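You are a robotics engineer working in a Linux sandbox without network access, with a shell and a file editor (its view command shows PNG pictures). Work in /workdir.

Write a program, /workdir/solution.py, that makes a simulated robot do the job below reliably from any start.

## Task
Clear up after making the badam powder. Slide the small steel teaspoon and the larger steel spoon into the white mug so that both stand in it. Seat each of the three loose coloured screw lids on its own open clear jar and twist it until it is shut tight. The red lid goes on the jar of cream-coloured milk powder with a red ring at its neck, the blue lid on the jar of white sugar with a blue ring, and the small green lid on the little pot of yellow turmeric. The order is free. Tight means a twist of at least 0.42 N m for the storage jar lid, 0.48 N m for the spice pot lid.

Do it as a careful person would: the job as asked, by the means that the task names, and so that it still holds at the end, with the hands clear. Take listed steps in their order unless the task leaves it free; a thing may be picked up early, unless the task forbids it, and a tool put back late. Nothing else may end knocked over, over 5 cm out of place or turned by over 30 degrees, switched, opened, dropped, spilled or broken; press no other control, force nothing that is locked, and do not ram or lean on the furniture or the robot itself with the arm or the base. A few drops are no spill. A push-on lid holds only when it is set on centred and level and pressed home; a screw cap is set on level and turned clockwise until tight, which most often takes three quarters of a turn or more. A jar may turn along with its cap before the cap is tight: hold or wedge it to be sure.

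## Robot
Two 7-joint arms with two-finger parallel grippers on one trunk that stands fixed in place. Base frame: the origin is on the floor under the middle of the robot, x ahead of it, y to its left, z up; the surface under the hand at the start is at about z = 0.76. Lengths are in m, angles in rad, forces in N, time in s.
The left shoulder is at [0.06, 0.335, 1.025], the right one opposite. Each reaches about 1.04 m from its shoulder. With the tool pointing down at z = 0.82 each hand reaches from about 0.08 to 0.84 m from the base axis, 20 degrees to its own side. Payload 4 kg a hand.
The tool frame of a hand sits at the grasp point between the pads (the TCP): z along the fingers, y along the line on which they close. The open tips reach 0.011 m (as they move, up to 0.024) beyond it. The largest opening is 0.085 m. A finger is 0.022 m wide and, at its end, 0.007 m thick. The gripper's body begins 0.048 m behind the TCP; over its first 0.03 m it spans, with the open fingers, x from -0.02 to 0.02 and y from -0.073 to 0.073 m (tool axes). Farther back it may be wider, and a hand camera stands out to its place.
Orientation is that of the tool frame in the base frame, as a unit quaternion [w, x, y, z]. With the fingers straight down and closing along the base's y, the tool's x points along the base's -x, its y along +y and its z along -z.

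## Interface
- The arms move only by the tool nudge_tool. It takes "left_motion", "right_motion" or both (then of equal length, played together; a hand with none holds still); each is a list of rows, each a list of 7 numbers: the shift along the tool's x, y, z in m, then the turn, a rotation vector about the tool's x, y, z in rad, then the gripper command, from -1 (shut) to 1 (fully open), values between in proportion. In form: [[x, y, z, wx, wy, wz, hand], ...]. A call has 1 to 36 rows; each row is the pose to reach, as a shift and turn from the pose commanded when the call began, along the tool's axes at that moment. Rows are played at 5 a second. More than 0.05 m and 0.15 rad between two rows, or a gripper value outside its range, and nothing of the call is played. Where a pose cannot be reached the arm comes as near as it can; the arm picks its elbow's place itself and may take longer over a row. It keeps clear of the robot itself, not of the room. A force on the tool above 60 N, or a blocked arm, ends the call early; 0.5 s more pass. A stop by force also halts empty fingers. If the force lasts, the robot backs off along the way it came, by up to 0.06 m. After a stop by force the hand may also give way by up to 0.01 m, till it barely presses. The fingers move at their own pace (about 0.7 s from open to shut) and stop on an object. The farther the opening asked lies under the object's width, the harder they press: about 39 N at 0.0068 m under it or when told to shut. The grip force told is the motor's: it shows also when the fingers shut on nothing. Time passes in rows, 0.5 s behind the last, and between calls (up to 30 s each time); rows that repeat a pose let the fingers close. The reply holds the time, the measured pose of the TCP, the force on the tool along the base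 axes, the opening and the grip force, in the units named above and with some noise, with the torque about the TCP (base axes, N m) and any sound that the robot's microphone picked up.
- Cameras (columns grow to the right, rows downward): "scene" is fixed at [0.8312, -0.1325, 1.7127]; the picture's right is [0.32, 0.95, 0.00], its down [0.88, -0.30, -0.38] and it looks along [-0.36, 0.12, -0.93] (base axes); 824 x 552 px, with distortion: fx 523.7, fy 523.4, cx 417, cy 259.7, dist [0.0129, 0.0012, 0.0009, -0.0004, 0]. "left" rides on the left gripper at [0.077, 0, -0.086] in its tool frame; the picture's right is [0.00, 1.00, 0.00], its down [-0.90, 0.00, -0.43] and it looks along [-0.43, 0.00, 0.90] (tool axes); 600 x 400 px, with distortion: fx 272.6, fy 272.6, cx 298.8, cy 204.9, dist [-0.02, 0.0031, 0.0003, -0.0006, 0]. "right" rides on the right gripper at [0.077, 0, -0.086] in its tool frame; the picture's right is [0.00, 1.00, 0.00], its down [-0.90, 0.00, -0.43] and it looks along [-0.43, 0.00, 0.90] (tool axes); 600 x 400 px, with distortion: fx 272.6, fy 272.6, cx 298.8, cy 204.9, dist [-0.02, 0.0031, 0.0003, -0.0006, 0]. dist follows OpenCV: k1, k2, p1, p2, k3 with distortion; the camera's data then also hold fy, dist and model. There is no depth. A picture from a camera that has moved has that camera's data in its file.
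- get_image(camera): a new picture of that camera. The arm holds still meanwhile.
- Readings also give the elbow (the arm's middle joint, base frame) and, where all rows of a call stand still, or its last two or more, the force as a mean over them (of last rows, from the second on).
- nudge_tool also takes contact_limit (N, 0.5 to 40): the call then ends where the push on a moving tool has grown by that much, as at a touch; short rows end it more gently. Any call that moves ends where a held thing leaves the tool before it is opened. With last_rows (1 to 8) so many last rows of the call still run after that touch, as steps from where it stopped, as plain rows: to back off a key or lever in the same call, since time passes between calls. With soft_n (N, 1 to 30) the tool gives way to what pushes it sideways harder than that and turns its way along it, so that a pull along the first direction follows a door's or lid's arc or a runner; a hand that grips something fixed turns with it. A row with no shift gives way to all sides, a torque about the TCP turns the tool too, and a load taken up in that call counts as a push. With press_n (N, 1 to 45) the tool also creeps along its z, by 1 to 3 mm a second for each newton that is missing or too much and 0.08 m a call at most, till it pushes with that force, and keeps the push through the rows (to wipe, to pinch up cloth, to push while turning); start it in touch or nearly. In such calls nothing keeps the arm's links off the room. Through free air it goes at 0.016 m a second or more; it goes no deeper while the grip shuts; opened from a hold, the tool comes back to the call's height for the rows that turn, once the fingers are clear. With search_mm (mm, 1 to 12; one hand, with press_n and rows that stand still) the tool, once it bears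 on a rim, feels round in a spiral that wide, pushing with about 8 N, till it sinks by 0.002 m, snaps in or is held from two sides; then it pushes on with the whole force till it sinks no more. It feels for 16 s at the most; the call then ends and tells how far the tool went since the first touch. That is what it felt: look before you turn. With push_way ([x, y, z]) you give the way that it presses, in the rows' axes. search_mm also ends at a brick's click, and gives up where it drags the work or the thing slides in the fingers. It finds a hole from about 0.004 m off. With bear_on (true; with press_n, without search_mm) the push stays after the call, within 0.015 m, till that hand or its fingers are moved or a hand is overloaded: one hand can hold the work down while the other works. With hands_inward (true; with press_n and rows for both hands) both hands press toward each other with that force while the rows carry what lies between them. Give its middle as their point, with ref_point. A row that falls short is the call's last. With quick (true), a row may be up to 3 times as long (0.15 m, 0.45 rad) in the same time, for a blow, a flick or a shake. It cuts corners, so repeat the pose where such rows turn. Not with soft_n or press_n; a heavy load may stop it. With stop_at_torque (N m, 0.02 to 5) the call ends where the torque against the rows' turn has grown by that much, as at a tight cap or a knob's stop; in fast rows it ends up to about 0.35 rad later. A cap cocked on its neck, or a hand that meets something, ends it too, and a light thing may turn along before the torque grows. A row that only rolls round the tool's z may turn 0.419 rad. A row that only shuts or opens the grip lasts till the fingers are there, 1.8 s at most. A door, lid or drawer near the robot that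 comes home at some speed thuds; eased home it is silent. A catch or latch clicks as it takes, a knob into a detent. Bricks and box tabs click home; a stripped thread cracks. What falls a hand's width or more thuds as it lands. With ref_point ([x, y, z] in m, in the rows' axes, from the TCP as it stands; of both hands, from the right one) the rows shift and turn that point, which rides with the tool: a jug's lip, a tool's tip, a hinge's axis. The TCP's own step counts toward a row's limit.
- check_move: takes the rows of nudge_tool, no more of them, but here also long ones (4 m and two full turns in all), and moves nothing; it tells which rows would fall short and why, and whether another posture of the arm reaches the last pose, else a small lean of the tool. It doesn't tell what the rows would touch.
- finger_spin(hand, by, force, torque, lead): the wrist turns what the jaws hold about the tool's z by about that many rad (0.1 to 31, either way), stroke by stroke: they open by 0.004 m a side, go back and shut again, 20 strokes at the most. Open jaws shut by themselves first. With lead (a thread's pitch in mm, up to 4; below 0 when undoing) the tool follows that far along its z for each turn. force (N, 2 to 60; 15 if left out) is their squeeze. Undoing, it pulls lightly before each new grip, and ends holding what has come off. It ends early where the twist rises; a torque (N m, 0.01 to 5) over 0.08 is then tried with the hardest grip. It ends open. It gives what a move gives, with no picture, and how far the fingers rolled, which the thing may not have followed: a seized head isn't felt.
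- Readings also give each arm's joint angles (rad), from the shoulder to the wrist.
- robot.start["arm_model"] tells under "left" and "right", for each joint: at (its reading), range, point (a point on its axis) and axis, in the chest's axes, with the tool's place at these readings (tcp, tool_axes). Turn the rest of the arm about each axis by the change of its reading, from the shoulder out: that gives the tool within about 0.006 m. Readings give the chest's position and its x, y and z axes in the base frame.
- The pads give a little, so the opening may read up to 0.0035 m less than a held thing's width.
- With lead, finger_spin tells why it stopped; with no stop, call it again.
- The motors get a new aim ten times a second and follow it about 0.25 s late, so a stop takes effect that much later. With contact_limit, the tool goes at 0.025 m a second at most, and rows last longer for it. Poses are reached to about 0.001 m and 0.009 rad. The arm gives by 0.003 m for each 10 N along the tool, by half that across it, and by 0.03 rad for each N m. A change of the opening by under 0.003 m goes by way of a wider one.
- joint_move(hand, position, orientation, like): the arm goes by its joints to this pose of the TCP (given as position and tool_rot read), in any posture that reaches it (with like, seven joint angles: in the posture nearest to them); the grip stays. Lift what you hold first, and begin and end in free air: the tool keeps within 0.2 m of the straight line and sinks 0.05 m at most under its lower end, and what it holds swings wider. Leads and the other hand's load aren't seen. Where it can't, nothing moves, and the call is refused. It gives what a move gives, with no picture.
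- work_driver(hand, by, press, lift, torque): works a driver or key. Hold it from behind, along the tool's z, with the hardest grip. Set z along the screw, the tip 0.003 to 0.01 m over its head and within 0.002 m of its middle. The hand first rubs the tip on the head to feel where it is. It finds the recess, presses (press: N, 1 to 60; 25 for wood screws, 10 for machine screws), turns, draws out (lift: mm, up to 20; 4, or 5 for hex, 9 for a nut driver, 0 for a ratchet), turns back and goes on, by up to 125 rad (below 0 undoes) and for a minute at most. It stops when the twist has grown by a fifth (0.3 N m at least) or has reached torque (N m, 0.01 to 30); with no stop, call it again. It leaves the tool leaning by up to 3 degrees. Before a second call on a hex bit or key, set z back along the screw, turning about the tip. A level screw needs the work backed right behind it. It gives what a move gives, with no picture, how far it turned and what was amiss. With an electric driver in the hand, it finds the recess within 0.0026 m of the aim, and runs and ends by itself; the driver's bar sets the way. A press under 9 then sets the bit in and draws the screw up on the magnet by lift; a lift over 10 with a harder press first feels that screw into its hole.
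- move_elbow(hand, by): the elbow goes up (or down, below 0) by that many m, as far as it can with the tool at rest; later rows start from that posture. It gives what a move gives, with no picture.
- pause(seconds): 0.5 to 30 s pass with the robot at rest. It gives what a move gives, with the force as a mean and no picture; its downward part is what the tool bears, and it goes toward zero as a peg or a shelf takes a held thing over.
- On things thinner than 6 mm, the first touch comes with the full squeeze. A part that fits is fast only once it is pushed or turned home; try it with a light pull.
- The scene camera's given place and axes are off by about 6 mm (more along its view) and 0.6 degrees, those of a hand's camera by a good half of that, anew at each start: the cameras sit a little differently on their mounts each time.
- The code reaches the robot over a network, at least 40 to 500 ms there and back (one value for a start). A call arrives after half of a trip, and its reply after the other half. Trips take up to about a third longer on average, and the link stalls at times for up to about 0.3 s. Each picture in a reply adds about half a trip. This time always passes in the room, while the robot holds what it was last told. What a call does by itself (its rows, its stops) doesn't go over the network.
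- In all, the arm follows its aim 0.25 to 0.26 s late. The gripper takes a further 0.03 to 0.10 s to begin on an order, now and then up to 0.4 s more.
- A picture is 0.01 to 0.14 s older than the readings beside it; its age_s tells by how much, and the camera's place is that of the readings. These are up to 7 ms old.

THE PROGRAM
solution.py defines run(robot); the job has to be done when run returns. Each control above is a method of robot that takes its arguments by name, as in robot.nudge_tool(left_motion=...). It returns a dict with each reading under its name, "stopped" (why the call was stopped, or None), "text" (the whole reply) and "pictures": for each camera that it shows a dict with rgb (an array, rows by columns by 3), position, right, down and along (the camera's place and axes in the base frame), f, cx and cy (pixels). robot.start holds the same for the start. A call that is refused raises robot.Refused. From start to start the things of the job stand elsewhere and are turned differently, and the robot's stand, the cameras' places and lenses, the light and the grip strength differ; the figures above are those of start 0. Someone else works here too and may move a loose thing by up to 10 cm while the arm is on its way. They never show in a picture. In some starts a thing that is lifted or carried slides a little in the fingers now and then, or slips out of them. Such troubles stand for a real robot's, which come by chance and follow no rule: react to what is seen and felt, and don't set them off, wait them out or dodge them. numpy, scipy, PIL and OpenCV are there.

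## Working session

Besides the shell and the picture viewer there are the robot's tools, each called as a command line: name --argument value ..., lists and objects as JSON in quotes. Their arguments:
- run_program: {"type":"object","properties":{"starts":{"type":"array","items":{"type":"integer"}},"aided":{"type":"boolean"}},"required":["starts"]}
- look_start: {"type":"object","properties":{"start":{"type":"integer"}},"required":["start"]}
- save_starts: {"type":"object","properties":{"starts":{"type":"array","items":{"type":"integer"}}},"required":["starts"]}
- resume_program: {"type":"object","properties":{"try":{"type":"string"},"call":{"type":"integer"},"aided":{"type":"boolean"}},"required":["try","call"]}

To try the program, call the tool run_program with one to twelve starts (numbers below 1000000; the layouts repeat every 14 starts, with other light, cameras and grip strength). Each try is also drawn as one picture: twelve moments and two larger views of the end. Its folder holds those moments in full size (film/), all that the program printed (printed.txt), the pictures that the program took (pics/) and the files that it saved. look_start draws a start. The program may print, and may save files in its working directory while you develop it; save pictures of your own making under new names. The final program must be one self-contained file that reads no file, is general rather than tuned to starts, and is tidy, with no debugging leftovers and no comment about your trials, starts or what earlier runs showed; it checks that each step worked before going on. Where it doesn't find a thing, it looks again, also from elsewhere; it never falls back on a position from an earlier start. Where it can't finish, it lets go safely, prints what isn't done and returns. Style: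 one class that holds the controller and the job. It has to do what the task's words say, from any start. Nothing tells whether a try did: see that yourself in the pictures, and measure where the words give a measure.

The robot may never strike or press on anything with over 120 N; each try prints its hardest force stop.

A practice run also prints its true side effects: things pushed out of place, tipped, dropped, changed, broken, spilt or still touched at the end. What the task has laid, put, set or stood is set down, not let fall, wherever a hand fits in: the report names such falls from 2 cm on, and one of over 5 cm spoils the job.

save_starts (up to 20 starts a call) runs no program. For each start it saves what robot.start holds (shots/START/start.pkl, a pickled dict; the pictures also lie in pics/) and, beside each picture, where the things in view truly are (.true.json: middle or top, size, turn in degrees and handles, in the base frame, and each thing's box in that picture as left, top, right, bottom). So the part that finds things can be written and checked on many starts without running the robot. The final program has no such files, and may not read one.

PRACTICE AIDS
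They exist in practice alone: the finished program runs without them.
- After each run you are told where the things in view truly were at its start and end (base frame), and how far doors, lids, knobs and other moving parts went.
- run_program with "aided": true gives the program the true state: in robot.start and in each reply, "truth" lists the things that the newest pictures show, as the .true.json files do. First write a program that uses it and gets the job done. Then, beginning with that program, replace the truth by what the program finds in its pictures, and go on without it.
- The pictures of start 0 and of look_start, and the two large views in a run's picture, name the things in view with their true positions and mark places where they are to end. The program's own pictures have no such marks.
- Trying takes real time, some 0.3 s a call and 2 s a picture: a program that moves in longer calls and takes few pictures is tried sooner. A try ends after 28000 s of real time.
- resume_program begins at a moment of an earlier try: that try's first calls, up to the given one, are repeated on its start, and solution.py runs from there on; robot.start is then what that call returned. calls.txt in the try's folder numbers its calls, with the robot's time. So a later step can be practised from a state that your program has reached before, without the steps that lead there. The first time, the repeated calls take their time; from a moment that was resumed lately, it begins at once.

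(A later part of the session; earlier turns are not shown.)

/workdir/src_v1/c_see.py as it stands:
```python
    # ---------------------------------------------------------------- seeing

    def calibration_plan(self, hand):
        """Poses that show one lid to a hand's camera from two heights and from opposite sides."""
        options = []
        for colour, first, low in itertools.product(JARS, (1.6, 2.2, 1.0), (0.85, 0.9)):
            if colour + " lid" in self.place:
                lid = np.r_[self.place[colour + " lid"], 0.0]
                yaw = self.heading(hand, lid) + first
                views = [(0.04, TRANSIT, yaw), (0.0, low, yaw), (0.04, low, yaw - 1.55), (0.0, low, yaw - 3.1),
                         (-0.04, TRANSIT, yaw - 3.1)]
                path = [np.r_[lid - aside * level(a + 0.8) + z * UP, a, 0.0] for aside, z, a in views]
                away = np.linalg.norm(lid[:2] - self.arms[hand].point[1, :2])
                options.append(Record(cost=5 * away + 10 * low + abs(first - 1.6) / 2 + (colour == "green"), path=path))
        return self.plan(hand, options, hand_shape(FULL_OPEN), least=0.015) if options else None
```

```bash
cd /workdir; cat src/b_motion.py
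```

```text
class ClearUp:
    """The controller and the job. A step that fails raises RuntimeError."""

    def __init__(self, robot):
        self.robot = robot
        self.state = robot.start
        self.arms = {hand: self.read_arm(hand) for hand in OTHER}
        self.opening = dict.fromkeys(OTHER, FULL_OPEN)
        self.aim = {hand: self.measured(hand) for hand in OTHER}
        self.mount = {camera: np.zeros(6) for camera in ("scene", *OTHER)}
        self.calibrated = set()
        self.place = {}      # x, y of each known thing, and for a spoon the yaw toward its bowl
        self.load = {}       # what each hand carries, and where it came from
        self.way_in = {}     # the poses by which a hand came to a jar's side
        self.tried_holds = {colour: [] for colour in JARS}
        self.capped = set()  # colours whose lid sits on its jar, tight or not
        self.done = set()

    # ------------------------------------------------------------ kinematics

    def read_arm(self, hand):
        model = self.robot.start["arm_model"][hand]
        chest = np.array(self.robot.start["chest position"])
        axis = np.array(model["axis"])
        axis /= np.linalg.norm(axis, axis=1, keepdims=True)
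        limits = np.array(model["range"]) + [0.1, -0.1]
        limits[3, 0] = 0.3
        return Record(at=np.array(model["at"]), low=limits[:, 0], high=limits[:, 1], axis=axis,
                      cross=np.cross(np.eye(3), axis[:, None]), point=np.array(model["point"]) + chest,
                      tcp=np.array(model["tcp"]) + chest, axes=np.array(model["tool_axes"]).T)

    def chain(self, hand, q):
        """Tool position and axes, and each joint's point and axis, for arrays of joint angles."""
        arm = self.arms[hand]
        turn, shift = np.broadcast_to(np.eye(3), q.shape[:-1] + (3, 3)), 0.0
        points, spins = [], []
        for i, cross in enumerate(arm.cross):
            points.append(turn @ arm.point[i] + shift)
            spins.append(turn @ arm.axis[i])
            angle = (q[..., i] - arm.at[i])[..., None, None]
            turn = turn @ (np.eye(3) + np.sin(angle) * cross + (1 - np.cos(angle)) * (cross @ cross))
            shift = points[-1] - turn @ arm.point[i]
        return turn @ arm.tcp + shift, turn @ arm.axes, np.stack(points, -2), np.stack(spins, -2)

    def solve(self, hand, q, poses, steps):
        """Least joint motion from each q to each pose, and whether it gets there."""
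        arm = self.arms[hand]
        goal = attitude(poses[:, 3], poses[:, 4])
        for _ in range(steps):
            tcp, axes, points, spins = self.chain(hand, q)
            error = np.c_[poses[:, :3] - tcp, 0.15 * np.cross(axes, goal, axis=1).sum(2)]
            reached = (np.linalg.norm(error, axis=1) < 5e-4) & ((axes * goal).sum((1, 2)) > 2)
            jacobian = np.concatenate([np.cross(spins, tcp[:, None] - points), 0.3 * spins], 2)
            for _ in range(2):
                square = jacobian.transpose(0, 2, 1) @ jacobian + 2e-5 * np.eye(6)
                change = (jacobian @ np.linalg.solve(square, error[..., None]))[..., 0]
                jacobian[((q <= arm.low) & (change < 0)) | ((q >= arm.high) & (change > 0))] = 0
            change /= np.maximum(1, np.abs(change).max(1, keepdims=True) / 0.3)
            q = np.clip(q + change, arm.low, arm.high)
        return q, reached

    def heading(self, hand, point):
        """Direction from a hand's shoulder to a point."""
        away = np.asarray(point)[..., :2] - self.arms[hand].point[1, :2]
        return np.arctan2(away[..., 1], away[..., 0])

    def posture(self, hand, poses, swivel):
        """Joint angles for poses, with the elbow up and swung out by about swivel."""
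        sign = self.arms[hand].axis[0, 2]
        heading = self.heading(hand, poses[:, :3] - 0.3 * attitude(poses[:, 3], poses[:, 4])[..., 2])
        roll = wrap(poses[:, 3] - heading)
        q = np.tile([0.0, 0.6, 0.0, 1.5, 0.0, 1.04, 0.0], (len(poses), 1))
        q[:, 0], q[:, 2] = sign * heading + 0.6 * swivel, -swivel
        q[:, 5] -= poses[:, 4] * np.cos(roll)
        q[:, 6] = np.clip(sign * roll, -2.9, 2.9)
        return self.solve(hand, q, poses, 25)

    # -------------------------------------------------------------- planning

    def obstacles(self, touch=()):
        """The known things as upright cylinders: x, y, radius, height, and 1 if they may be touched."""
        found = [(0.0, 0.0, 0.045, 1.0, 0)]  # the robot's own mast
        for name, place in self.place.items():
            colour, _, kind = name.rpartition(" ")
            if kind == "lid":
                parts = [(place, JARS[colour].lid_radius, LID_HEIGHT)]
            elif kind == "jar":
                parts = [(place, JARS[colour].radius, JARS[colour].rim + SEATED)]
            elif kind == "mug":
                parts = [(place, MUG.radius, MUG.rim)]
                found.append((*place, MUG.handle_reach, MUG.handle_top, 1))
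                if "mug" not in touch:
                    parts += [(place, 0.4 * SPOONS[spoon].length, 0.92 * SPOONS[spoon].length)
                              for spoon in SPOONS if spoon in self.done]
            else:
                half = level(place[2])[:2] * (SPOONS[name].length / 2 - 0.01)
                parts = [(place[:2] + half * s, 0.018 if s > 0.5 else 0.009, 0.015) for s in np.linspace(-1, 1, 9)]
            found += [(*middle, radius, height, name in touch) for middle, radius, height in parts]
        return np.array(found)

    def balls(self, hand, q, shape):
        """The balls that cover a hand and its arm at each row of q, as hand_shape lists them."""
        tcp, axes, points, _ = self.chain(hand, q)
        share = np.linspace(0, 1, 6)[:, None]
        links = [points[:, None, a] * (1 - share) + points[:, None, b] * share for a, b in ((1, 3), (3, 5))]
        on_hand = tcp[:, None] + shape[:, :3] @ axes.transpose(0, 2, 1)
        sizes = np.r_[shape[:, 3:], np.tile([0.056, 0], (12, 1))]
        return np.c_[np.concatenate([on_hand] + links, 1).reshape(-1, 3), np.tile(sizes, (len(q), 1))]

    def other_arm(self, hand):
        other = OTHER[hand]
        return self.balls(other, self.joints(other)[None], hand_shape(self.opening[other]))

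    def clearance(self, hand, q, shape, things, other):
        """Least gap, over the rows of q, to the table, the things and the other arm's balls."""
        balls = self.balls(hand, q, shape)
        radii, touches = balls[:, 3:4], balls[:, 4:]
        beside = cdist(balls[:, :2], things[:, :2]) - things[:, 2]
        above = balls[:, 2:3] - TABLE - things[:, 3]
        gap = np.where((beside > 0) & (above > 0), np.hypot(beside, above), np.maximum(beside, above))
        return min((balls[:, 2:3] - radii - TABLE + touches).min(), (gap - radii + touches * things[:, 4]).min(),
                   (cdist(balls[:, :3], other[:, :3]) - radii - other[:, 3]).min())

    def plan(self, hand, options, shape, touch=(), from_here=False, other=None, least=0.003):
        """The cheapest option whose path the arm can follow without touching anything, or None.

        An option has a cost and a path of poses. It comes back with the joint angles along it.
        """
        swivels = (0.0,) if from_here else (0.0, -0.5, 0.5)
        options = [Record(**vars(option), swivel=swivel, hand=hand) for option in options for swivel in swivels]
        paths = np.array([option.path for option in options])
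        if from_here:
            q, able = np.tile(self.joints(hand), (len(paths), 1)), np.ones(len(paths), bool)
            here = np.tile(self.pose(hand, paths[0, 0, 3]), (len(paths), 1, 1))
            paths = np.concatenate([here, paths], 1)
        else:
            q, able = self.posture(hand, paths[:, 0], np.array([option.swivel for option in options]))
        track, marks = [q], [0]
        for start, end in zip(paths.transpose(1, 0, 2), paths.transpose(1, 0, 2)[1:]):
            steps = int(np.ceil((np.abs(end - start) / [0.04, 0.04, 0.03, 0.3, 0.2]).max())) or 1
            for i in range(1, steps + 1):
                q = q.copy()
                if able.any():
                    q[able], able[able] = self.solve(hand, q[able], (start + (end - start) * i / steps)[able], 5)
                track.append(q)
            marks.append(len(track) - 1)
        track = np.stack(track, 1)
        things, other, best = self.obstacles(touch), self.other_arm(hand) if other is None else other, None
        for i in sorted(np.flatnonzero(able), key=lambda i: options[i].cost):
            option = options[i]
            if best and option.cost >= best.cost:
                break
            option.q, option.marks = track[i], marks
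            option.gap = self.clearance(hand, track[i, int(from_here):], shape, things, other)
            room = np.minimum(track[i] - self.arms[hand].low, self.arms[hand].high - track[i]).min()
            option.cost += 120 * max(0.0, 0.018 - option.gap) + 3 * max(0.0, 0.25 - room) + 0.2 * abs(option.swivel)
            if option.gap >= least and (not best or option.cost < best.cost):
                best = option
        return best

    # ---------------------------------------------------------------- moving

    def joints(self, hand):
        return np.array(self.state[hand + "_joint angles"])

    def measured(self, hand):
        w, x, y, z = self.state[hand + "_tool_rot"]
        return np.array(self.state[hand + "_position"]), Rotation.from_quat([x, y, z, w]).as_matrix()

    def pose(self, hand, near_yaw=0.0):
        """The pose that a hand is aimed at, with its yaw within half a turn of near_yaw."""
        position, axes = self.aim[hand]
        yaw = near_yaw + wrap(np.arctan2(axes[0, 1], -axes[1, 1]) - near_yaw)
        return np.r_[position, yaw, np.arctan2(axes[2, 0], -axes[2, 2])]

    def command(self, name, **arguments):
        try:
            self.state = getattr(self.robot, name)(**arguments)
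        except self.robot.Refused as refusal:
            raise RuntimeError(f"{name} was refused: {refusal}") from None
        return self.state["stopped"]

    def move(self, hand, *path, step=0.04, turn=0.13, rest=0, **feel):
        """Go through poses in straight lines. Returns True if a stop asked for in feel ended it."""
        poses = [self.pose(hand, path[0][3])]
        for goal in path:
            span = goal - poses[-1]
            count = int(np.ceil(max(np.linalg.norm(span[:3]) / step, np.linalg.norm(span[3:]) / turn))) or 1
            poses += [goal - span * (count - i) / count for i in range(1, count + 1)]
        poses = poses[1:] + [poses[-1]] * rest
        grip = 2 * self.opening[hand] / FULL_OPEN - 1
        for first in range(0, len(poses), 36):
            origin, axes = self.aim[hand]
            rows = []
            for pose in poses[first:first + 36]:
                self.aim[hand] = pose[:3], attitude(*pose[3:])
                turned = Rotation.from_matrix(axes.T @ self.aim[hand][1]).as_rotvec()
                rows.append(np.r_[(pose[:3] - origin) @ axes, turned, grip].tolist())
            try:
                stopped = self.command("nudge_tool", **{hand + "_motion": rows}, **feel)
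            except RuntimeError:
                self.aim[hand] = origin, axes
                raise
            position, axes = self.measured(hand)
            astray = (np.linalg.norm(position - self.aim[hand][0]) > 0.015
                      or np.trace(axes.T @ self.aim[hand][1]) < 2.97)
            if stopped or astray or "press_n" in feel:
                self.aim[hand] = position, axes
            if stopped and "asked" in stopped:
                return True
            if stopped or astray:
                raise RuntimeError(f"the {hand} hand stopped short: {stopped}")
        return False

    def settle(self, hand, pose):
        """Go to a pose in free air, and take out any offset that earlier touches have left."""
        for _ in range(3):
            self.move(hand, pose, step=0.025, rest=2)
            if np.linalg.norm(self.measured(hand)[0] - pose[:3]) < 0.0017:
                break
            self.aim[hand] = self.measured(hand)

    def set_grip(self, hand, opening):
        """Open or shut the fingers; returns the opening that they come to."""
        self.opening[hand] = opening
        self.move(hand, self.pose(hand))
        return self.state[hand + "_opening"]

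    def travel(self, hand, goal, load=()):
        """Go through free air to the posture goal, over whatever stands between."""
        start = self.joints(hand)
        if np.abs(goal - start).max() < 0.05:
            return
        shape, things, other = hand_shape(self.opening[hand], load), self.obstacles(), self.other_arm(hand)
        routes = [[goal]] + [[start + (goal - start) * share - np.eye(7)[1] * lift, goal]
                             for lift in (0.2, 0.45) for share in (0.5, 0.15, 0.85)]
        gaps = [self.clearance(hand, np.concatenate([np.linspace(a, b, 16)[1:] for a, b in
                                                     zip([start] + route, route)]), shape, things, other)
                for route in routes]
        if max(gaps) < 0.003:
            raise RuntimeError(f"there is no free way for the {hand} arm")
        wanted = min(0.03, max(gaps) - 0.003)
        for q in next(route for route, gap in zip(routes, gaps) if gap >= wanted):
            position, axes = self.chain(hand, q)[:2]
            x, y, z, w = Rotation.from_matrix(axes).as_quat().tolist()
            stopped = self.command("joint_move", hand=hand, position=position.tolist(),
                                   orientation=[w, x, y, z], like=q.tolist())
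            self.aim[hand] = self.measured(hand)
            if stopped:
                raise RuntimeError(f"the {hand} arm stopped on its way: {stopped}")

    def withdraw(self, hand, touch=()):
        """Bring a hand up to the transit height, by the way it came or else backing out along its fingers."""
        here, way = self.pose(hand), self.way_in.pop(hand, None)
        if here[2] > TRANSIT - 0.01:
            return
        if way:
            depth = np.linalg.norm((here - way[-1])[:3])
            self.move(hand, *[pose for pose in way[-2::-1] if np.linalg.norm((pose - way[-1])[:3]) > depth], way[0],
                      step=0.025)
            return
        inward = -level(self.heading(hand, here))
        options = []
        for back, pull, steepen in itertools.product((0.04, 0.025, 0.06), (0.0, 0.04, 0.08), (0.0, 0.3, 0.6)):
            out = shifted(here, -back * attitude(*here[3:])[:, 2])
            top = at_height(shifted(out, pull * inward), max(TRANSIT, out[2]))
            top[4] -= steepen * np.clip(here[4], -1, 1)
            half = (out + top) / 2
            half[4] = (out[4] + 2 * top[4]) / 3
            options.append(Record(cost=10 * abs(back - 0.04) + 4 * pull + steepen / 2, path=[out, half, top]))
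        way = self.plan(hand, options, hand_shape(self.opening[hand]), touch, from_here=True, least=-1) or options[0]
        self.move(hand, way.path[0], step=0.02)
        self.move(hand, *way.path[1:])

    def park_posture(self, hand):
        """Beside the robot, out of the other arm's way and of the scene camera's view."""
        shoulder = self.arms[hand].point[1]
        pose = np.array([[shoulder[0] + 0.25, shoulder[1] * 1.35, 1.06, 0.0, 0.25]])
        return self.posture(hand, pose, np.zeros(1))[0][0]

    def park(self, hand):
        self.withdraw(hand)
        self.travel(hand, self.park_posture(hand))
```

```bash
cd /workdir; cat src/c_see.py
```

```text
    # ---------------------------------------------------------------- seeing

    def look(self, camera):
        picture = self.robot.get_image(camera=camera)["pictures"][camera]
        view = Record(rgb=np.float32(picture["rgb"]), position=np.array(picture["position"]),
                      axes=np.array([picture[axis] for axis in ("right", "down", "along")]).T,
                      f=picture["f"], fy=picture.get("fy", picture["f"]), cx=picture["cx"], cy=picture["cy"],
                      dist=picture.get("dist", np.zeros(5)))
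        return remounted(view, self.mount[camera])

    def circle(self, name):
        """The circle by which a round thing is known: a lid's top, an open jar's ring, the mug's rim."""
        if name == "mug":
            return Record(kind="rim", colour="white", radius=MUG.radius - 0.001, height=MUG.rim)
        colour, kind = name.split()
        jar = JARS[colour]
        if kind == "jar" and colour not in self.capped:
            return Record(kind="ring", colour=colour, radius=jar.ring_radius, height=jar.ring)
        return Record(kind="disc", colour=colour, radius=jar.lid_radius,
                      height=LID_HEIGHT if kind == "lid" else jar.rim + 0.005)

    def spot_spoon(self, view, name, middle, reach, least):
        """Where a view shows a spoon lying, or None. What looks more like the other spoon is passed over."""
        length, rival = SPOONS[name].length, next(other for other in SPOONS if other != name)
        yaws, taken = np.arange(90) * np.pi / 45, []
        for _ in range(2):
            score, place = match_spoon(view, length, middle, reach, 0.002, yaws, taken)
            if score < least:
                return None
            near = place[2] + np.linspace(-0.06, 0.06, 9)
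            if rival in self.done or match_spoon(view, SPOONS[rival].length, place, 0.035, 0.002, near)[0] < score:
                return match_spoon(view, length, place, 0.005, 0.001, near)[1]
            taken.append(place)
        return None

    def spot(self, view, name, middle, reach, whole=False):
        """Where a view shows a thing within reach of a point, or None; with whole, it must be all in sight."""
        if name in SPOONS:
            return self.spot_spoon(view, name, middle, reach, 0.4 if whole else 0.36)
        circle = self.circle(name)
        score, place = match_circle(view, circle, middle, reach)
        if score < ((0.8 if name == "mug" else 0.6) if whole else 0.45):
            return None
        place, share = fit_circle(view, circle, lying(circle), place, (0.004, 0.002))
        return place if share > 0.4 else None

    def find(self, hand, name):
        """Measure a thing's place with a hand's camera."""
        place = self.spot(self.look(hand), name, self.place[name], NEARBY)
        if place is None:
            del self.place[name]
            raise RuntimeError(f"the {name} is not to be seen where it was")
        self.place[name] = place

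    def find_held_lid(self, hand, colour, pitch):
        """The middle of a held lid's top in tool axes, and the tool's pitch that holds the lid level."""
        position, axes = self.measured(hand)
        fit, share = fit_circle(self.look(hand), self.circle(colour + " lid"),
                                lambda guess: (position + axes @ guess[:3], axes @ attitude(0.0, guess[3]).T),
                                np.r_[self.lid_on_tool(JARS[colour], pitch), pitch], (0.014, 0.006, 0.002))
        if share < 0.6 or abs(fit[3] - pitch) > 0.3:
            raise RuntimeError(f"the {colour} lid does not lie well in the fingers")
        return fit[:3], fit[3]

    def things(self):
        """The names of the things that should be standing or lying on the table."""
        return ([colour + " jar" for colour in JARS] + [colour + " lid" for colour in JARS if colour not in self.capped]
                + ["mug"] + [name for name in SPOONS if name not in self.done])

    def missing(self):
        return [name for name in self.things() if name not in self.place]

    def take_in(self, view, names, middle, reach):
        """Bring the places of things up to date from one view; small differences leave finer measurements alone."""
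        for name in names:
            known, place = self.place.get(name), None
            if known is not None:
                place = self.spot(view, name, known, NEARBY, whole=True)
            if place is None and (known is None or name.endswith("lid")):
                place = self.spot(view, name, middle, reach, whole=True)
            if place is not None and (known is None or self.differ(place, known)):
                self.place[name] = place

    @staticmethod
    def differ(place, other):
        change = place - other
        return np.linalg.norm(change[:2]) > MOVED or np.any(np.abs(wrap(change[2:])) > 0.15)

    def survey(self):
        """With the arms parked, find all things: in the scene picture, and what that misses from the hands."""
        self.take_in(self.look("scene"), self.things(), WORKSPACE.middle, WORKSPACE.reach)
        for hand in OTHER:
            side = np.sign(self.arms[hand].point[1, 1])
            for ahead, aside in ((0.45, 0.1), (0.45, 0.32), (0.72, 0.32), (0.72, 0.1)):
                pose = np.array([ahead, side * aside, TRANSIT + 0.07, 0.0, 0.45])
                q, able = self.posture(hand, pose[None], np.zeros(1))
                if self.missing() and able[0]:
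                    self.travel(hand, q[0])
                    self.take_in(self.look(hand), self.missing(), pose[:2] + [0.06, 0.0], 0.25)
            self.park(hand)

    def calibration_plan(self, hand):
        """Poses that show one lid to a hand's camera from two heights and from opposite sides."""
        options = []
        for colour, first, low in itertools.product(JARS, (1.6, 2.2, 1.0), (0.85, 0.9)):
            if colour + " lid" in self.place:
                lid = np.r_[self.place[colour + " lid"], 0.0]
                yaw = self.heading(hand, lid) + first
                views = [(0.04, TRANSIT, yaw), (0.0, low, yaw), (0.04, low, yaw - 1.55), (0.0, low, yaw - 3.1),
                         (-0.04, TRANSIT, yaw - 3.1)]
                path = [np.r_[lid - aside * level(a + 0.8) + z * UP, a, 0.0] for aside, z, a in views]
                away = np.linalg.norm(lid[:2] - self.arms[hand].point[1, :2])
                cost = 5 * away + 10 * low + abs(first - 1.6) / 2 + (colour == "green")
                options.append(Record(cost=cost, path=path, name=colour + " lid"))
        return self.plan(hand, options, hand_shape(FULL_OPEN), least=0.015) if options else None

    def calibrate_hand(self, hand):
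        """Learn how a hand's camera really sits. Returns the name of the lid that it measured for this."""
        plan = self.calibration_plan(hand)
        if not plan:
            raise RuntimeError(f"there is no lid to show to the {hand} camera")
        self.mount[hand] = np.zeros(6)
        self.travel(hand, plan.q[0])
        views, places = [], []
        for pose in plan.path:
            self.move(hand, pose, rest=4)
            views.append(self.look(hand))
            places.append(self.spot(views[-1], plan.name, self.place[plan.name], NEARBY))
        self.park(hand)
        if any(place is None for place in places) or np.ptp(places, axis=0).max() > 0.025:
            raise RuntimeError(f"the {plan.name} did not keep still for the {hand} camera")
        mount, place, spread = fit_mount(views, self.circle(plan.name), places)
        if spread > 0.0012:
            raise RuntimeError(f"the pictures of the {hand} camera do not agree")
        self.mount[hand], self.place[plan.name] = mount, place
        self.calibrated.add(hand)
        return plan.name

    def calibrate(self):
        """Calibrate the hands' cameras, then the scene camera by the lids that they have measured."""
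        names = {self.calibrate_hand(hand) for hand in OTHER}
        self.mount["scene"] = np.zeros(6)
        view = self.look("scene")
        pairs = [(self.spot(view, name, self.place[name], 0.04), self.place[name]) for name in names]
        points = [[np.r_[place, TABLE + LID_HEIGHT] for place in pair] for pair in pairs if pair[0] is not None]
        if points:
            self.mount["scene"] = fit_offset(view, *np.swapaxes(points, 0, 1))
            view = remounted(view, self.mount["scene"])
            for name in set(self.place) - names:
                place = self.spot(view, name, self.place[name], 0.04)
                self.place[name] = self.place[name] if place is None else place
```

```bash
cd /workdir; cat src/d_job.py
```

```text
    # ------------------------------------------------------------- any thing

    def still_there(self, hand, name):
        """Look at a thing from a hand; False if it lies too far off for the plan that is in hand."""
        before = self.place[name]
        self.find(hand, name)
        return not self.differ(self.place[name], before)

    def reach_for(self, name, make_plan, hover):
        """Bring an open hand to hover over a thing, planning anew whenever the thing has moved."""
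        for _ in range(5):
            plan = make_plan(name)
            if not plan:
                raise RuntimeError(f"no way was found to handle the {name}")
            self.park(OTHER[plan.hand])
            self.withdraw(plan.hand)
            self.opening[plan.hand] = FULL_OPEN
            self.travel(plan.hand, plan.q[0])
            low = shifted(plan.path[1], UP * hover)
            self.move(plan.hand, (plan.path[0] + low) / 2, rest=1)
            if self.still_there(plan.hand, name):
                self.move(plan.hand, low, step=0.03, rest=2)
                if self.still_there(plan.hand, name):
                    return plan
        raise RuntimeError(f"the {name} does not stay in place")

    def holds(self, hand, thinnest):
        return self.state[hand + "_opening"] > thinnest and self.state[hand + "_grasp_force"] > 5

    def put_back(self, hand):
        """Set what a hand still carries down where it was taken from, and open the fingers."""
        load = self.load.pop(hand, None)
        if load and self.holds(hand, load.thinnest):
            here = self.pose(hand, load.taken[3])
            if here[2] < load.lifted[2]:
                self.move(hand, at_height(here, load.lifted[2]), step=0.02)
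            if load.posture is not None:
                self.travel(hand, load.posture, load.balls)
            self.move(hand, load.lifted, shifted(load.taken, UP * 0.03), step=0.03)
            self.move(hand, shifted(load.taken, -UP * 0.008), contact_limit=3)
        if self.state[hand + "_grasp_force"] > 2 or self.opening[hand] == SHUT:
            self.set_grip(hand, load.opening if load else min(FULL_OPEN, self.state[hand + "_opening"] + 0.02))

    # ------------------------------------------------------------------ lids

    @staticmethod
    def lid_on_tool(jar, pitch):
        """Where the middle of a lid's top lies, in tool axes, when it is gripped at a pitch."""
        grip = pinch_pose(UP * 0.0015, 0.0, pitch, 2 * jar.lid_radius)
        return (UP * LID_HEIGHT - grip[:3]) @ attitude(0.0, pitch)

    def seat_point(self, colour):
        """The middle of a lid's top when it sits on its jar."""
        return np.r_[self.place[colour + " jar"], TABLE + JARS[colour].rim + SEATED]

    def plan_capping(self, hand, colour, pitches, holding=False):
        """How a hand fetches a lid, shows its jar to the camera, seats the lid and turns one stroke.

        A far jar takes a leaning hand and shorter strokes.
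        """
        jar, seat = JARS[colour], self.seat_point(colour)
        fetching = not holding and colour not in self.capped
        options = []
        for pitch, sweep, middle in itertools.product(pitches, (2.7, 1.8, 1.3), (0.0, -0.5, 0.5)):
            on_tool = self.lid_on_tool(jar, pitch)
            yaw = self.heading(hand, seat) + middle + sweep / 2
            view = pose_for(np.r_[(seat - 0.074 * level(yaw))[:2], TABLE + CARRY], yaw, pitch, on_tool)
            stroke = [pose_for(seat, yaw - sweep * share, pitch, on_tool) for share in (0, 0.5, 1)]
            if colour in self.capped:
                lead = [shifted(stroke[0], UP * 0.11)]
            else:
                lead = [view, pose_for(seat + UP * 0.02, yaw, pitch + jar.tilt, on_tool)]
            for pick_turn in (0.0, -0.6, 0.6, -1.2, 1.2, -1.9, -2.6) if fetching else (0.0,):
                fetch = []
                if fetching:
                    lid = np.r_[self.place[colour + " lid"], TABLE + LID_HEIGHT]
                    grip = pose_for(lid, yaw + pick_turn, pitch, on_tool)
                    fetch = [at_height(grip, TRANSIT), grip, at_height(grip, view[2])]
                options.append(Record(cost=4 * pitch + 0.5 * (2.7 - sweep) + 0.4 * abs(middle) + 0.15 * abs(pick_turn),
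                                      path=fetch + lead + stroke + [shifted(stroke[-1], UP * 0.02)],
                                      view=view, yaw=yaw, pitch=pitch, sweep=sweep))
        plan = self.plan(hand, options, hand_shape(jar.opening), [colour + " lid", colour + " jar"], holding)
        if plan:
            plan.hold = self.plan_hold(colour, plan)
        return plan if plan and plan.hold else None

    def plan_hold(self, colour, capping):
        """How the free hand comes in from the side and pinches the jar under the capping hand."""
        jar, hand = JARS[colour], OTHER[capping.hand]
        axis = np.r_[self.place[colour + " jar"], TABLE + jar.hold_height]
        options = []
        swings = (0, -0.08, 0.08, -0.16, 0.16, -0.26, 0.26, -0.4, 0.4, -0.6, 0.6)
        for swing, steep, lane, far in itertools.product(swings, (0.0, 0.25), (0.0, -0.035, 0.035), (0.2, 0.15)):
            yaw, pitch = self.heading(hand, axis) + swing, jar.hold_pitch
            legs = [(far, lane, TRANSIT - axis[2], 0.95 - steep), (0.115, lane, 0.075, 1.15 - steep),
                    (0.075, 0.6 * lane, 0.012, pitch - 0.1 - steep / 2), (0.045, 0.0, 0.0, pitch),
                    (jar.hold_short, 0.0, 0.0, pitch)]
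            path = [np.r_[axis - short * level(yaw) + side * level(yaw + np.pi / 2) + rise * UP, yaw, lean]
                    for short, side, rise, lean in legs]
            again = sum(abs(wrap(yaw - tried)) < 0.11 for tried in self.tried_holds[colour])
            options.append(Record(cost=1.5 * abs(swing) + steep + 10 * abs(lane) - 8 * (far - 0.2) + 3 * again,
                                  path=path))
        stroke = capping.q[capping.marks[-4]:capping.marks[-2] + 1]
        capper = self.balls(capping.hand, stroke, hand_shape(2 * jar.lid_radius))
        return self.plan(hand, options, hand_shape(jar.opening), [colour + " jar", colour + " lid"], other=capper)

    def plan_lid(self, name):
        """The better hand's plan for a lid, with an upright hand if either can do it so."""
        colour = name.split()[0]
        for pitches in ((0.0,), (0.1, 0.2), (0.3, 0.4, 0.5)):
            plans = [plan for plan in (self.plan_capping(hand, colour, pitches) for hand in OTHER) if plan]
            if plans:
                return min(plans, key=lambda plan: plan.cost + plan.hold.cost)
        return None

    def grip_lid(self, hand, name, yaw, pitch):
        """From just above, lower the fingers round a lid on the table or on its jar and shut them.

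        Returns the pose of the grip.
        """
        jar = JARS[name.split()[0]]
        self.opening[hand] = jar.opening
        for _ in range(5):
            top = np.r_[self.place[name], TABLE + self.circle(name).height]
            grip = pose_for(top, yaw, pitch, self.lid_on_tool(jar, pitch))
            self.settle(hand, shifted(grip, UP * 0.02))
            self.move(hand, grip, contact_limit=3)
            if self.measured(hand)[0][2] < grip[2] + 0.004:
                self.set_grip(hand, SHUT)
                if self.holds(hand, 2 * jar.lid_radius - 0.006):
                    return grip
                self.set_grip(hand, jar.opening)
            self.move(hand, shifted(grip, UP * 0.04), step=0.015, rest=2)
            if not self.still_there(hand, name):
                break
        raise RuntimeError(f"the fingers did not get hold of the {name.split()[0]} lid")

    def take_lid(self, colour):
        jar, name = JARS[colour], colour + " lid"
        plan = self.reach_for(name, self.plan_lid, hover=0.045)
        grip = self.grip_lid(plan.hand, name, plan.path[1][3], plan.pitch)
        self.load[plan.hand] = Record(taken=grip, lifted=at_height(grip, plan.view[2]), opening=jar.opening,
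                                      posture=None, thinnest=2 * jar.lid_radius - 0.008)
        del self.place[name]
        self.move(plan.hand, shifted(grip, UP * 0.01), self.load[plan.hand].lifted, step=0.025)
        return plan

    def hook_lid(self, hand, colour, yaw, on_tool, pitch):
        """Hook the low side of a tilted lid's skirt behind the neck, level the lid and lower it till it touches.

        The skirt draws the jar under the lid's middle on the way.
        """
        jar = JARS[colour]
        skirt = jar.lid_radius - 0.003
        hook = on_tool - np.array([skirt, 0.0, LID_HEIGHT]) @ attitude(0.0, pitch)
        edge = np.r_[self.place[colour + " jar"], TABLE + jar.rim - 0.0035] - skirt * level(yaw)
        behind = pose_for(edge - 0.005 * level(yaw), yaw, pitch + jar.tilt, hook)
        flat = pose_for(edge + 0.0035 * level(yaw), yaw, pitch, hook)
        self.settle(hand, shifted(behind, UP * 0.014))
        self.move(hand, behind, shifted(behind, 0.0085 * level(yaw)), flat, step=0.0025, turn=0.03, rest=1)
        self.move(hand, shifted(flat, -UP * 0.011), contact_limit=3)

    def seat_lid(self, colour, plan):
        """Set the held lid level on its jar's neck. Returns the plan that it came to use."""
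        hand, name = plan.hand, colour + " jar"
        for _ in range(7):
            self.move(hand, at_height(self.pose(hand), plan.view[2]), step=0.02)
            self.move(hand, plan.view, step=0.03, rest=3)
            if not self.holds(hand, self.load[hand].thinnest):
                raise RuntimeError(f"the {colour} lid has left the fingers")
            if not self.still_there(hand, name):
                plan = self.plan_capping(hand, colour, (plan.pitch,), holding=True)
                if not plan:
                    raise RuntimeError(f"the {name} has moved out of this hand's reach")
                continue
            self.hook_lid(hand, colour, plan.yaw, *self.find_held_lid(hand, colour, plan.pitch))
            on_tool, _ = self.find_held_lid(hand, colour, plan.pitch)
            position, axes = self.measured(hand)
            top = position + axes @ on_tool
            if abs(top[2] - self.seat_point(colour)[2]) < 0.0035:
                self.move(hand, self.pose(hand), rest=2, **self.pressing(hand, 6))
                self.place[name] = top[:2]
                self.capped.add(colour)
                del self.load[hand]
                return plan
        raise RuntimeError(f"the {colour} lid does not seat on its jar")

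    def pressing(self, hand, force):
        """Arguments of a move that keeps a push straight down."""
        return dict(press_n=force, push_way=(-UP @ self.aim[hand][1]).tolist())

    def hold_jar(self, colour, plan):
        """Pinch the jar with the free hand. A jar wider than the hand opens is wedged between the fingertips;
        where they do not get far enough round it, they try from another side."""
        jar = JARS[colour]
        for _ in range(4):
            hold = self.plan_hold(colour, plan) or plan.hold
            hand = hold.hand
            self.tried_holds[colour].append(hold.path[-1][3])
            self.opening[hand] = jar.opening
            self.travel(hand, hold.q[0])
            self.way_in[hand] = hold.path
            self.move(hand, *hold.path[:3], step=0.03)
            self.settle(hand, hold.path[3])
            self.move(hand, hold.path[4], contact_limit=4)
            if np.linalg.norm(self.measured(hand)[0] - hold.path[4][:3]) < 0.005:
                self.set_grip(hand, 2 * jar.radius - 0.013)
                if self.holds(hand, 2 * jar.radius - 0.007):
                    return
                self.set_grip(hand, jar.opening)
            self.withdraw(hand)
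        raise RuntimeError(f"the fingers get no hold on the {colour} jar")

    def twist(self, hand):
        """The torque with which a hand turns clockwise, seen from above."""
        return self.state[hand + "_wrist_torque"][2]

    def turning(self, hand, colour, yaws):
        """Poses that turn a hand from where it is aimed round a jar's axis."""
        here = self.pose(hand, yaws[0])
        axis = np.r_[self.place[colour + " jar"], here[2]]
        return [pose_for(axis, yaw, here[4], (axis - here[:3]) @ attitude(*here[3:])) for yaw in yaws]

    def regrip_lid(self, colour, plan):
        """Let go of a lid on its jar, turn back over it and take it again."""
        hand, name = plan.hand, colour + " jar"
        self.set_grip(hand, JARS[colour].opening)
        self.move(hand, shifted(self.pose(hand), UP * 0.028), step=0.015)
        now = self.pose(hand, plan.yaw - plan.sweep / 2)[3]
        self.move(hand, *self.turning(hand, colour, np.linspace(now, plan.yaw, 7)), turn=0.145, rest=2)
        self.find(hand, name)
        self.grip_lid(hand, name, plan.yaw, plan.pitch)

    def screw_lid(self, colour, plan):
        """Turn the seated lid clockwise, stroke by stroke, until it begins to bind."""
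        end = plan.yaw - plan.sweep
        for _ in range(int(3 * np.pi / plan.sweep) + 1):
            arc = self.turning(plan.hand, colour, np.arange(plan.yaw - 0.1, end - 0.01, -0.1))
            if self.move(plan.hand, *arc, stop_at_torque=0.2, **self.pressing(plan.hand, 5)):
                return
            self.regrip_lid(colour, plan)
        raise RuntimeError(f"the {colour} lid turns without binding")

    def tighten_lid(self, colour, plan):
        """Turn on in small steps until the measured twist is safely above what counts as tight."""
        hand, tight = plan.hand, JARS[colour].tight
        if self.pose(hand, plan.yaw - plan.sweep / 2)[3] < plan.yaw - plan.sweep + 0.3:
            self.regrip_lid(colour, plan)
        twists, turned = [0.0], 0.0
        while turned < 0.9:
            more = np.clip((tight + 0.14 - twists[-1]) / 2.4, 0.035, 0.12)
            self.move(hand, *self.turning(hand, colour, [self.pose(hand)[3] - more]), turn=0.045, rest=2)
            twists.append(self.twist(hand))
            turned += more * (twists[-1] > 0.15) + 0.01
            if twists[-1] > tight + 0.14 or np.mean(twists[-3:]) > tight + 0.07:
                return
        raise RuntimeError(f"the {colour} lid or its jar slips before it is tight")

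    def close_jar(self, colour):
        jar, name = JARS[colour], colour + " jar"
        if colour in self.capped:
            plan = self.reach_for(name, self.plan_lid, hover=0.035)
            self.grip_lid(plan.hand, name, plan.yaw, plan.pitch)
        else:
            plan = self.seat_lid(colour, self.take_lid(colour))
        hand, holder = plan.hand, OTHER[plan.hand]
        self.hold_jar(colour, plan)
        self.screw_lid(colour, plan)
        self.tighten_lid(colour, plan)
        self.move(hand, *self.turning(hand, colour, [self.pose(hand)[3] + 0.02]))
        self.set_grip(holder, jar.opening)
        self.set_grip(hand, jar.opening)
        self.park(holder)
        self.move(hand, shifted(self.pose(hand), UP * 0.04), step=0.015, rest=2)
        self.find(hand, name)
        self.done.add(colour)

    # ---------------------------------------------------------------- spoons

    def spoon_grip(self, name, along, lean, askew):
        """The pose that pinches a spoon's handle on the table, the camera on the side of the handle's end."""
        x, y, yaw = self.place[name]
        point = np.array([x, y, TABLE]) + (along - SPOONS[name].length / 2) * level(yaw)
        return pinch_pose(point, yaw + np.pi + askew, lean, SPOON_OPENING)

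    @staticmethod
    def spoon_on_tool(name, along, lean):
        """The tip of a held spoon in tool axes, and balls that cover the spoon."""
        spoon = SPOONS[name]
        line = np.array([[along - spoon.length * share, 0, 0.011] for share in (1, 0.85, 0.7, 0.35, 0)])
        line = (line - pinch_pose(np.zeros(3), 0.0, lean, SPOON_OPENING)[:3]) @ attitude(0.0, lean)
        return line[0], np.c_[line, [0.008, spoon.width / 2, 0.01, 0.008, 0.008]]

    def standing_path(self, name, tip, yaw, pitch):
        """Poses that show the mug to the camera and bring a spoon's tip over its mouth and to its floor."""
        middle, side = np.r_[self.place["mug"], TABLE], SPOONS[name].side * level(yaw + np.pi / 2)
        points = [middle + side / 2 + UP * CARRY, middle + side / 2 + UP * (MUG.rim + 0.015),
                  middle + side - 0.014 * level(yaw) + UP * MUG.floor]
        view = at_height(np.r_[middle - 0.16 * level(yaw), yaw, 0.8], pose_for(points[0], yaw, 0.8, tip)[2] + 0.01)
        return [view] + [pose_for(point, yaw, pitch, tip) for point in points]

    def plan_standing(self, hand, name, along, lean):
        tip, balls = self.spoon_on_tool(name, along, lean)
        options = []
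        for swing, slant in itertools.product((0, -0.25, 0.25, -0.5, 0.5, -0.8, 0.8), (0.3, 0.18, 0.42)):
            yaw, pitch = self.heading(hand, self.place["mug"]) + swing, np.pi / 2 - slant + lean
            path = self.standing_path(name, tip, yaw, pitch)
            path.append(shifted(path[-1], -0.04 * attitude(yaw, pitch)[:, 2]))
            options.append(Record(cost=abs(swing) + 3 * abs(slant - 0.3), path=path, tip=tip))
        return self.plan(hand, options, hand_shape(0.02, balls), ["mug"])

    def plan_spoon(self, name):
        """A grip on a spoon, by either hand, with which it can also be stood in the mug."""
        best = None
        for lean, hand in itertools.product((0.0, -0.2, 0.2, -0.35, 0.35), OTHER):
            if best and best.cost < 4 * abs(lean) + 0.8:
                break
            options = []
            for (rank, along), askew in itertools.product(enumerate(SPOONS[name].grips),
                                                          (0.0, -0.2, 0.2, -0.4, 0.4, -0.6, 0.6)):
                grip = self.spoon_grip(name, along, lean, askew)
                options.append(Record(cost=4 * abs(lean) + 0.4 * rank + 3 * abs(askew), along=along, lean=lean,
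                                      askew=askew, path=[at_height(grip, TRANSIT + 0.02), grip]))
            plan = self.plan(hand, options, hand_shape(SPOON_OPENING), [name])
            standing = plan and self.plan_standing(hand, name, plan.along, lean)
            if standing:
                plan.cost += standing.cost
                best = plan if not best or plan.cost < best.cost else best
        return best

    def pinch_spoon(self, hand, name, grip):
        """Feel the fingertips down onto the table on both sides of a spoon's handle and shut them."""
        self.set_grip(hand, SPOON_OPENING)
        self.settle(hand, shifted(grip, UP * 0.02))
        self.move(hand, shifted(grip, -UP * 0.008), contact_limit=2)
        if self.measured(hand)[0][2] > grip[2] + 0.003:
            raise RuntimeError(f"the fingers did not get down beside the {name}")
        self.set_grip(hand, SHUT)

    def take_spoon(self, name):
        plan = self.reach_for(name, self.plan_spoon, hover=0.11)
        hand, grip = plan.hand, self.spoon_grip(name, plan.along, plan.lean, plan.askew)
        self.pinch_spoon(hand, name, grip)
        self.load[hand] = Record(taken=grip, lifted=at_height(grip, plan.path[0][2]), opening=SPOON_OPENING,
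                                 posture=None, thinnest=0.003,
                                 balls=self.spoon_on_tool(name, plan.along, plan.lean)[1])
        del self.place[name]
        self.move(hand, shifted(grip, UP * 0.015), step=0.006)
        if not self.holds(hand, self.load[hand].thinnest):
            raise RuntimeError(f"the fingers missed the {name}")
        self.move(hand, self.load[hand].lifted, step=0.03)
        self.load[hand].posture = self.joints(hand)
        return plan

    def stand_spoon(self, name):
        plan = self.take_spoon(name)
        hand, load = plan.hand, self.load[plan.hand]
        for _ in range(4):
            standing = self.plan_standing(hand, name, plan.along, plan.lean)
            if not standing:
                raise RuntimeError("this hand cannot reach into the mug")
            self.travel(hand, standing.q[0], load.balls)
            if not self.holds(hand, load.thinnest):
                raise RuntimeError(f"the {name} has left the fingers")
            if not self.still_there(hand, "mug"):
                continue
            view, above, mouth, floor = self.standing_path(name, standing.tip, *standing.path[-1][3:])
            self.move(hand, above, shifted(mouth, UP * 0.01), step=0.03, rest=1)
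            self.move(hand, mouth, floor, shifted(floor, -UP * 0.012), contact_limit=2)
            if self.measured(hand)[0][2] < floor[2] + 0.025:
                break
            self.move(hand, mouth, above, view, step=0.02)
        else:
            raise RuntimeError(f"the {name} does not go into the mug")
        del self.load[hand]
        self.set_grip(hand, SPOON_OPENING)
        self.move(hand, self.pose(hand), rest=2)
        self.withdraw(hand, ["mug"])
        self.done.add(name)
        self.park(hand)
        if self.spot(self.look("scene"), name, self.place["mug"], 0.2, whole=True) is not None:
            self.done.remove(name)
            raise RuntimeError(f"the {name} lies beside the mug")

    # --------------------------------------------------------- the whole job

    def let_go(self):
        """Put down or release whatever the hands hold, and bring them clear, the one at a jar's side first."""
        hands = sorted(OTHER, key=lambda hand: -abs(self.pose(hand)[4]))
        for step, hand in itertools.product((self.put_back, self.park), hands):
            try:
                step(hand)
            except RuntimeError as trouble:
                print(f"While clearing the hands: {trouble}.")

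    def attempt(self, job):
        self.survey()
        if len(self.calibrated) < len(OTHER):
            self.calibrate()
        needed = (job + " jar", job + " lid") if job in JARS else (job, "mug")
        lost = [name for name in needed if name in self.missing()]
        if lost:
            raise RuntimeError(f"the {lost[0]} is nowhere to be seen")
        (self.close_jar if job in JARS else self.stand_spoon)(job)

    def work(self):
        jobs = ["red", "blue", "teaspoon", "spoon", "green"]
        self.let_go()
        for job in jobs * 5:
            if job not in self.done:
                try:
                    self.attempt(job)
                except RuntimeError as trouble:
                    print(f"Setback: {trouble}.")
                self.let_go()
        for job in jobs:
            if job not in self.done:
                print(f"Not done: the {job} " + ("lid is not tight." if job in JARS else "is not in the mug."))


def run(robot):
    ClearUp(robot).work()
```

```bash
cd /workdir; cat dev/logged.py; cat dev/offline.py
```

```text
import pickle, builtins, time
np.set_printoptions(precision=4, suppress=True, linewidth=200)
_f = open('dbg.txt', 'w')
def dbg(*a):
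    _f.write(' '.join(map(str, a)) + '\n'); _f.flush()
def print(*a):
    dbg('PRINT', *a); builtins.print(*a)

class Logged(ClearUp):
    def __init__(self, robot):
        self.n = 0; self.npic = 0; self.log = []; self.true = {}; self.focus = []; self.tag = ''
        super().__init__(robot); self.take_truth(robot.start)
    def take_truth(self, r):
        T = r.get('truth') or []
        for kind, nm in (('storage jar', 'jar'), ('storage jar lid', 'lid')):
            L = sorted([t for t in T if t['name'] == kind and 'centre' in t], key=lambda t: t['centre'][1])
            for t in L:
                known = [c for c in ('red', 'blue') if f'{c} {nm}' in self.true]
                c = None
                if len(L) == 2: c = ('red', 'blue')[L.index(t)]
                elif len(known) == 2: c = min(known, key=lambda c: np.linalg.norm(np.array(self.true[f'{c} {nm}']['centre']) - t['centre']))
                else: c = 'red' if t['centre'][1] < 0.1 else 'blue'
                self.true[f'{c} {nm}'] = t
        for t in T:
            n = {'spice pot': 'green jar', 'spice pot lid': 'green lid', 'spoon': 'spoon', 'teaspoon': 'teaspoon'}.get(t['name'])
            if n and 'centre' in t: self.true[n] = t
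            if t['name'] == 'mug' and 'top' in t: self.true['mug'] = dict(t, centre=t['top'], tilt=0)
    def command(self, name, **k):
        try:
            stopped = super().command(name, **k)
        except RuntimeError as e:
            dbg('REFUSED', name, e); raise
        self.n += 1; r = self.state; self.take_truth(r)
        h = k.get('hand') or ('left' if 'left_motion' in k else 'right')
        p = np.array(r[h + '_position']); R = self.measured(h)[1]
        yaw = np.arctan2(R[0, 1], -R[1, 1]); pitch = np.arctan2(R[2, 0], -R[2, 2])
        ex = {a: b for a, b in k.items() if a in ('contact_limit', 'press_n', 'stop_at_torque')}
        line = f"[{self.n}] {r['clock']:.1f} {name[:5]} {h[0]} p={p} y={yaw:.2f} pi={pitch:.2f} F={r[h+'_wrist_force']} T={r[h+'_wrist_torque']} o={r[h+'_opening']} g={r[h+'_grasp_force']} {ex or ''}"
        if name == 'joint_move': line += f" dq={np.abs(np.array(k['like'])-self.joints(h)).max():.2f}"
        for n in self.focus:
            t = self.true.get(n)
            if t: line += f" | {n} {t['centre']} y{t['yaw']} t{t['tilt']}" + (f" in{((np.array(t['centre'])-p)@R*1000).round(0)}" if h in self.load and 'jar' not in n and n != 'mug' else '')
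        if stopped: line += ' stop' if 'asked' in stopped else ' STOP ' + stopped[:140]
        snd = [l for l in r['text'].split('\n') if 'sound' in l.lower() or 'heard' in l.lower()]
        dbg(line, *snd)
        self.log.append((self.n, name, {a: b for a, b in k.items() if 'motion' not in a}, {a: b for a, b in r.items() if a != 'pictures'}))
        return stopped
    def look(self, cam):
        class R:
            def get_image(_, camera):
                r = real.get_image(camera=camera); self.take_truth(r); return r
        real = self.robot; self.robot = R()
        try: v = super().look(cam)
        finally: self.robot = real
        self.n += 1; self.npic += 1
        dbg(f'[{self.n}] picture {cam}')
        self.log.append((self.n, 'get_image', dict(camera=cam), dict(true=dict(self.true), state={a: b for a, b in self.state.items() if a not in ('pictures', 'truth')}, place=dict(self.place), mount=self.mount[cam].copy(), capped=set(self.capped))))
        return v
    def err(self, n, p):
        t = self.true.get(n.replace('jar', 'lid') if n.split()[0] in self.capped else n)
        if p is None: return 'NONE'
        if not t: return f'{p}'
        return f"{((p[:2] - t['centre'][:2]) * 1000).round(1)}" + (f" a{np.degrees(wrap(p[2] - np.radians(t['yaw']))):.0f}" if n in SPOONS else '')
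    def spot(self, view, name, middle, reach, whole=False):
        SC.clear(); p = super().spot(view, name, middle, reach, whole)
        dbg('     spot', name, reach, 'err', self.err(name, p), 'scores', np.round(SC, 2)); return p
    def find_held_lid(self, hand, colour, pitch):
        SC.clear(); on, p = super().find_held_lid(hand, colour, pitch); pos, ax = self.measured(hand); t = self.true.get(colour + ' lid')
        dbg('     held', (on * 1000).round(1), round(p, 3), np.round(SC, 2), 'top', pos + ax @ on, 'err', t and ((pos + ax @ on - t['centre'] - UP * 0.0075) * 1000).round(1)); return on, p
    def calibrate_hand(self, hand):
        n = super().calibrate_hand(hand); dbg('     mount', hand, (self.mount[hand] * 1000).round(1), n, self.err(n, self.place[n])); return n
    def close_jar(self, c):
        self.focus = [c + ' lid', c + ' jar']; dbg('=== jar', c); super().close_jar(c); dbg('=== DONE', c)
    def stand_spoon(self, n):
        self.focus = [n, 'mug']; dbg('=== spoon', n); super().stand_spoon(n); dbg('=== DONE', n)
    def reach_for(self, *a, **k):
        p = super().reach_for(*a, **k); dbg('     plan', {a: np.round(b, 3) for a, b in vars(p).items() if a in ('yaw', 'pitch', 'sweep', 'lean', 'askew', 'along', 'gap', 'cost')}, p.hand); return p
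    def work(self):
        try: super().work()
        finally: pickle.dump(self.log, open('log.pkl', 'wb')); dbg('cpu', time.process_time())
SC = []
def _wrapf(f, i):
    def g(*a, **k):
        r = f(*a, **k); SC.append(float(r[i])); return r
    return g
match_circle, match_spoon, fit_circle = _wrapf(match_circle, 0), _wrapf(match_spoon, 0), _wrapf(fit_circle, 1)

def run(robot):
    Logged(robot).work()
import sys,json,pickle,time,numpy as np
np.set_printoptions(precision=3,suppress=True,linewidth=170)
src=''.join(open('/workdir/src/'+f).read() for f in ['a_head.py','b_motion.py','c_see.py','d_job.py'])
exec(compile(src,'sol','exec'))
def truth_places(things):
    P={}; J=sorted({tuple(t['centre'][:2]) for t in things if t['name']=='storage jar'},key=lambda p:p[1]); L=sorted({tuple(t['centre'][:2]) for t in things if t['name']=='storage jar lid'},key=lambda p:p[1])
    P['red jar'],P['blue jar']=np.array(J[0]),np.array(J[-1]); P['red lid'],P['blue lid']=np.array(L[0]),np.array(L[-1])
    for t in things:
        if t['name']=='spice pot': P['green jar']=np.array(t['centre'][:2])
        if t['name']=='spice pot lid': P['green lid']=np.array(t['centre'][:2])
        if t['name']=='mug' and 'top' in t: P['mug']=np.array(t['top'][:2])
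        if t['name'] in SPOONS: P[t['name']]=np.r_[t['centre'][:2],np.radians(t['yaw'])]
    return P
class R:
    class Refused(Exception): pass
def make(s):
    r=R(); r.start=pickle.load(open(f'/workdir/shots/{s}/start.pkl','rb')); c=ClearUp(r); c.state=dict(c.state)
    c.place=truth_places(sum([json.load(open(f'/workdir/shots/{s}/pics/000_{k}.true.json'))['things'] for k in['scene','left','right']],[]))
    for h in OTHER: c.state[h+'_joint angles']=c.park_posture(h)
    return c
def trial(c,verbose=True):
    bad=[]
    for job in ["red","blue","teaspoon","spoon","green"]:
        t=time.time()
        if job in JARS:
            p=c.plan_lid(job+' lid')
            if p:
                hy=wrap(p.hold.path[-1][3]-c.heading(p.hold.hand,p.hold.path[-1]))
                if verbose: print(f'  {job:8} {p.hand:5} cost {p.cost:.2f} gap {p.gap:.3f} pitch {p.pitch} sweep {p.sweep} sw {p.swivel} minj4 {p.q[:,3].min():.2f} | hold cost {p.hold.cost:.2f} gap {p.hold.gap:.3f} swing {hy:.2f} pitch {p.hold.path[-1][4]:.2f} {p.hold.path[0][4]:.2f} sw {p.hold.swivel} maxj4 {p.hold.q[:,3].max():.2f} j6 {p.hold.q[:,5].min():.2f} t {time.time()-t:.1f}')
                del c.place[job+' lid']; c.done.add(job)
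        else:
            p=c.plan_spoon(job)
            if p:
                s=c.plan_standing(p.hand,job,p.along,p.lean)
                if verbose: print(f'  {job:8} {p.hand:5} cost {p.cost:.2f} gap {p.gap:.3f} along {p.along} lean {p.lean} askew {p.askew} j7 {p.q[-1,6]:.2f} | stand cost {s.cost:.2f} gap {s.gap:.3f} swing {s.path[0][3]-c.heading(p.hand,c.place["mug"]):.2f} pitch {s.path[0][4]:.2f} t {time.time()-t:.1f}')
                del c.place[job]; c.done.add(job)
        if not p:
            bad.append(job)
            if verbose: print('  ',job,'NO PLAN',round(time.time()-t,1))
    return bad
if __name__=='__main__':
    for s in map(int,sys.argv[1:]):
        c=make(s); print(s,c.joints('left')); trial(c)
```

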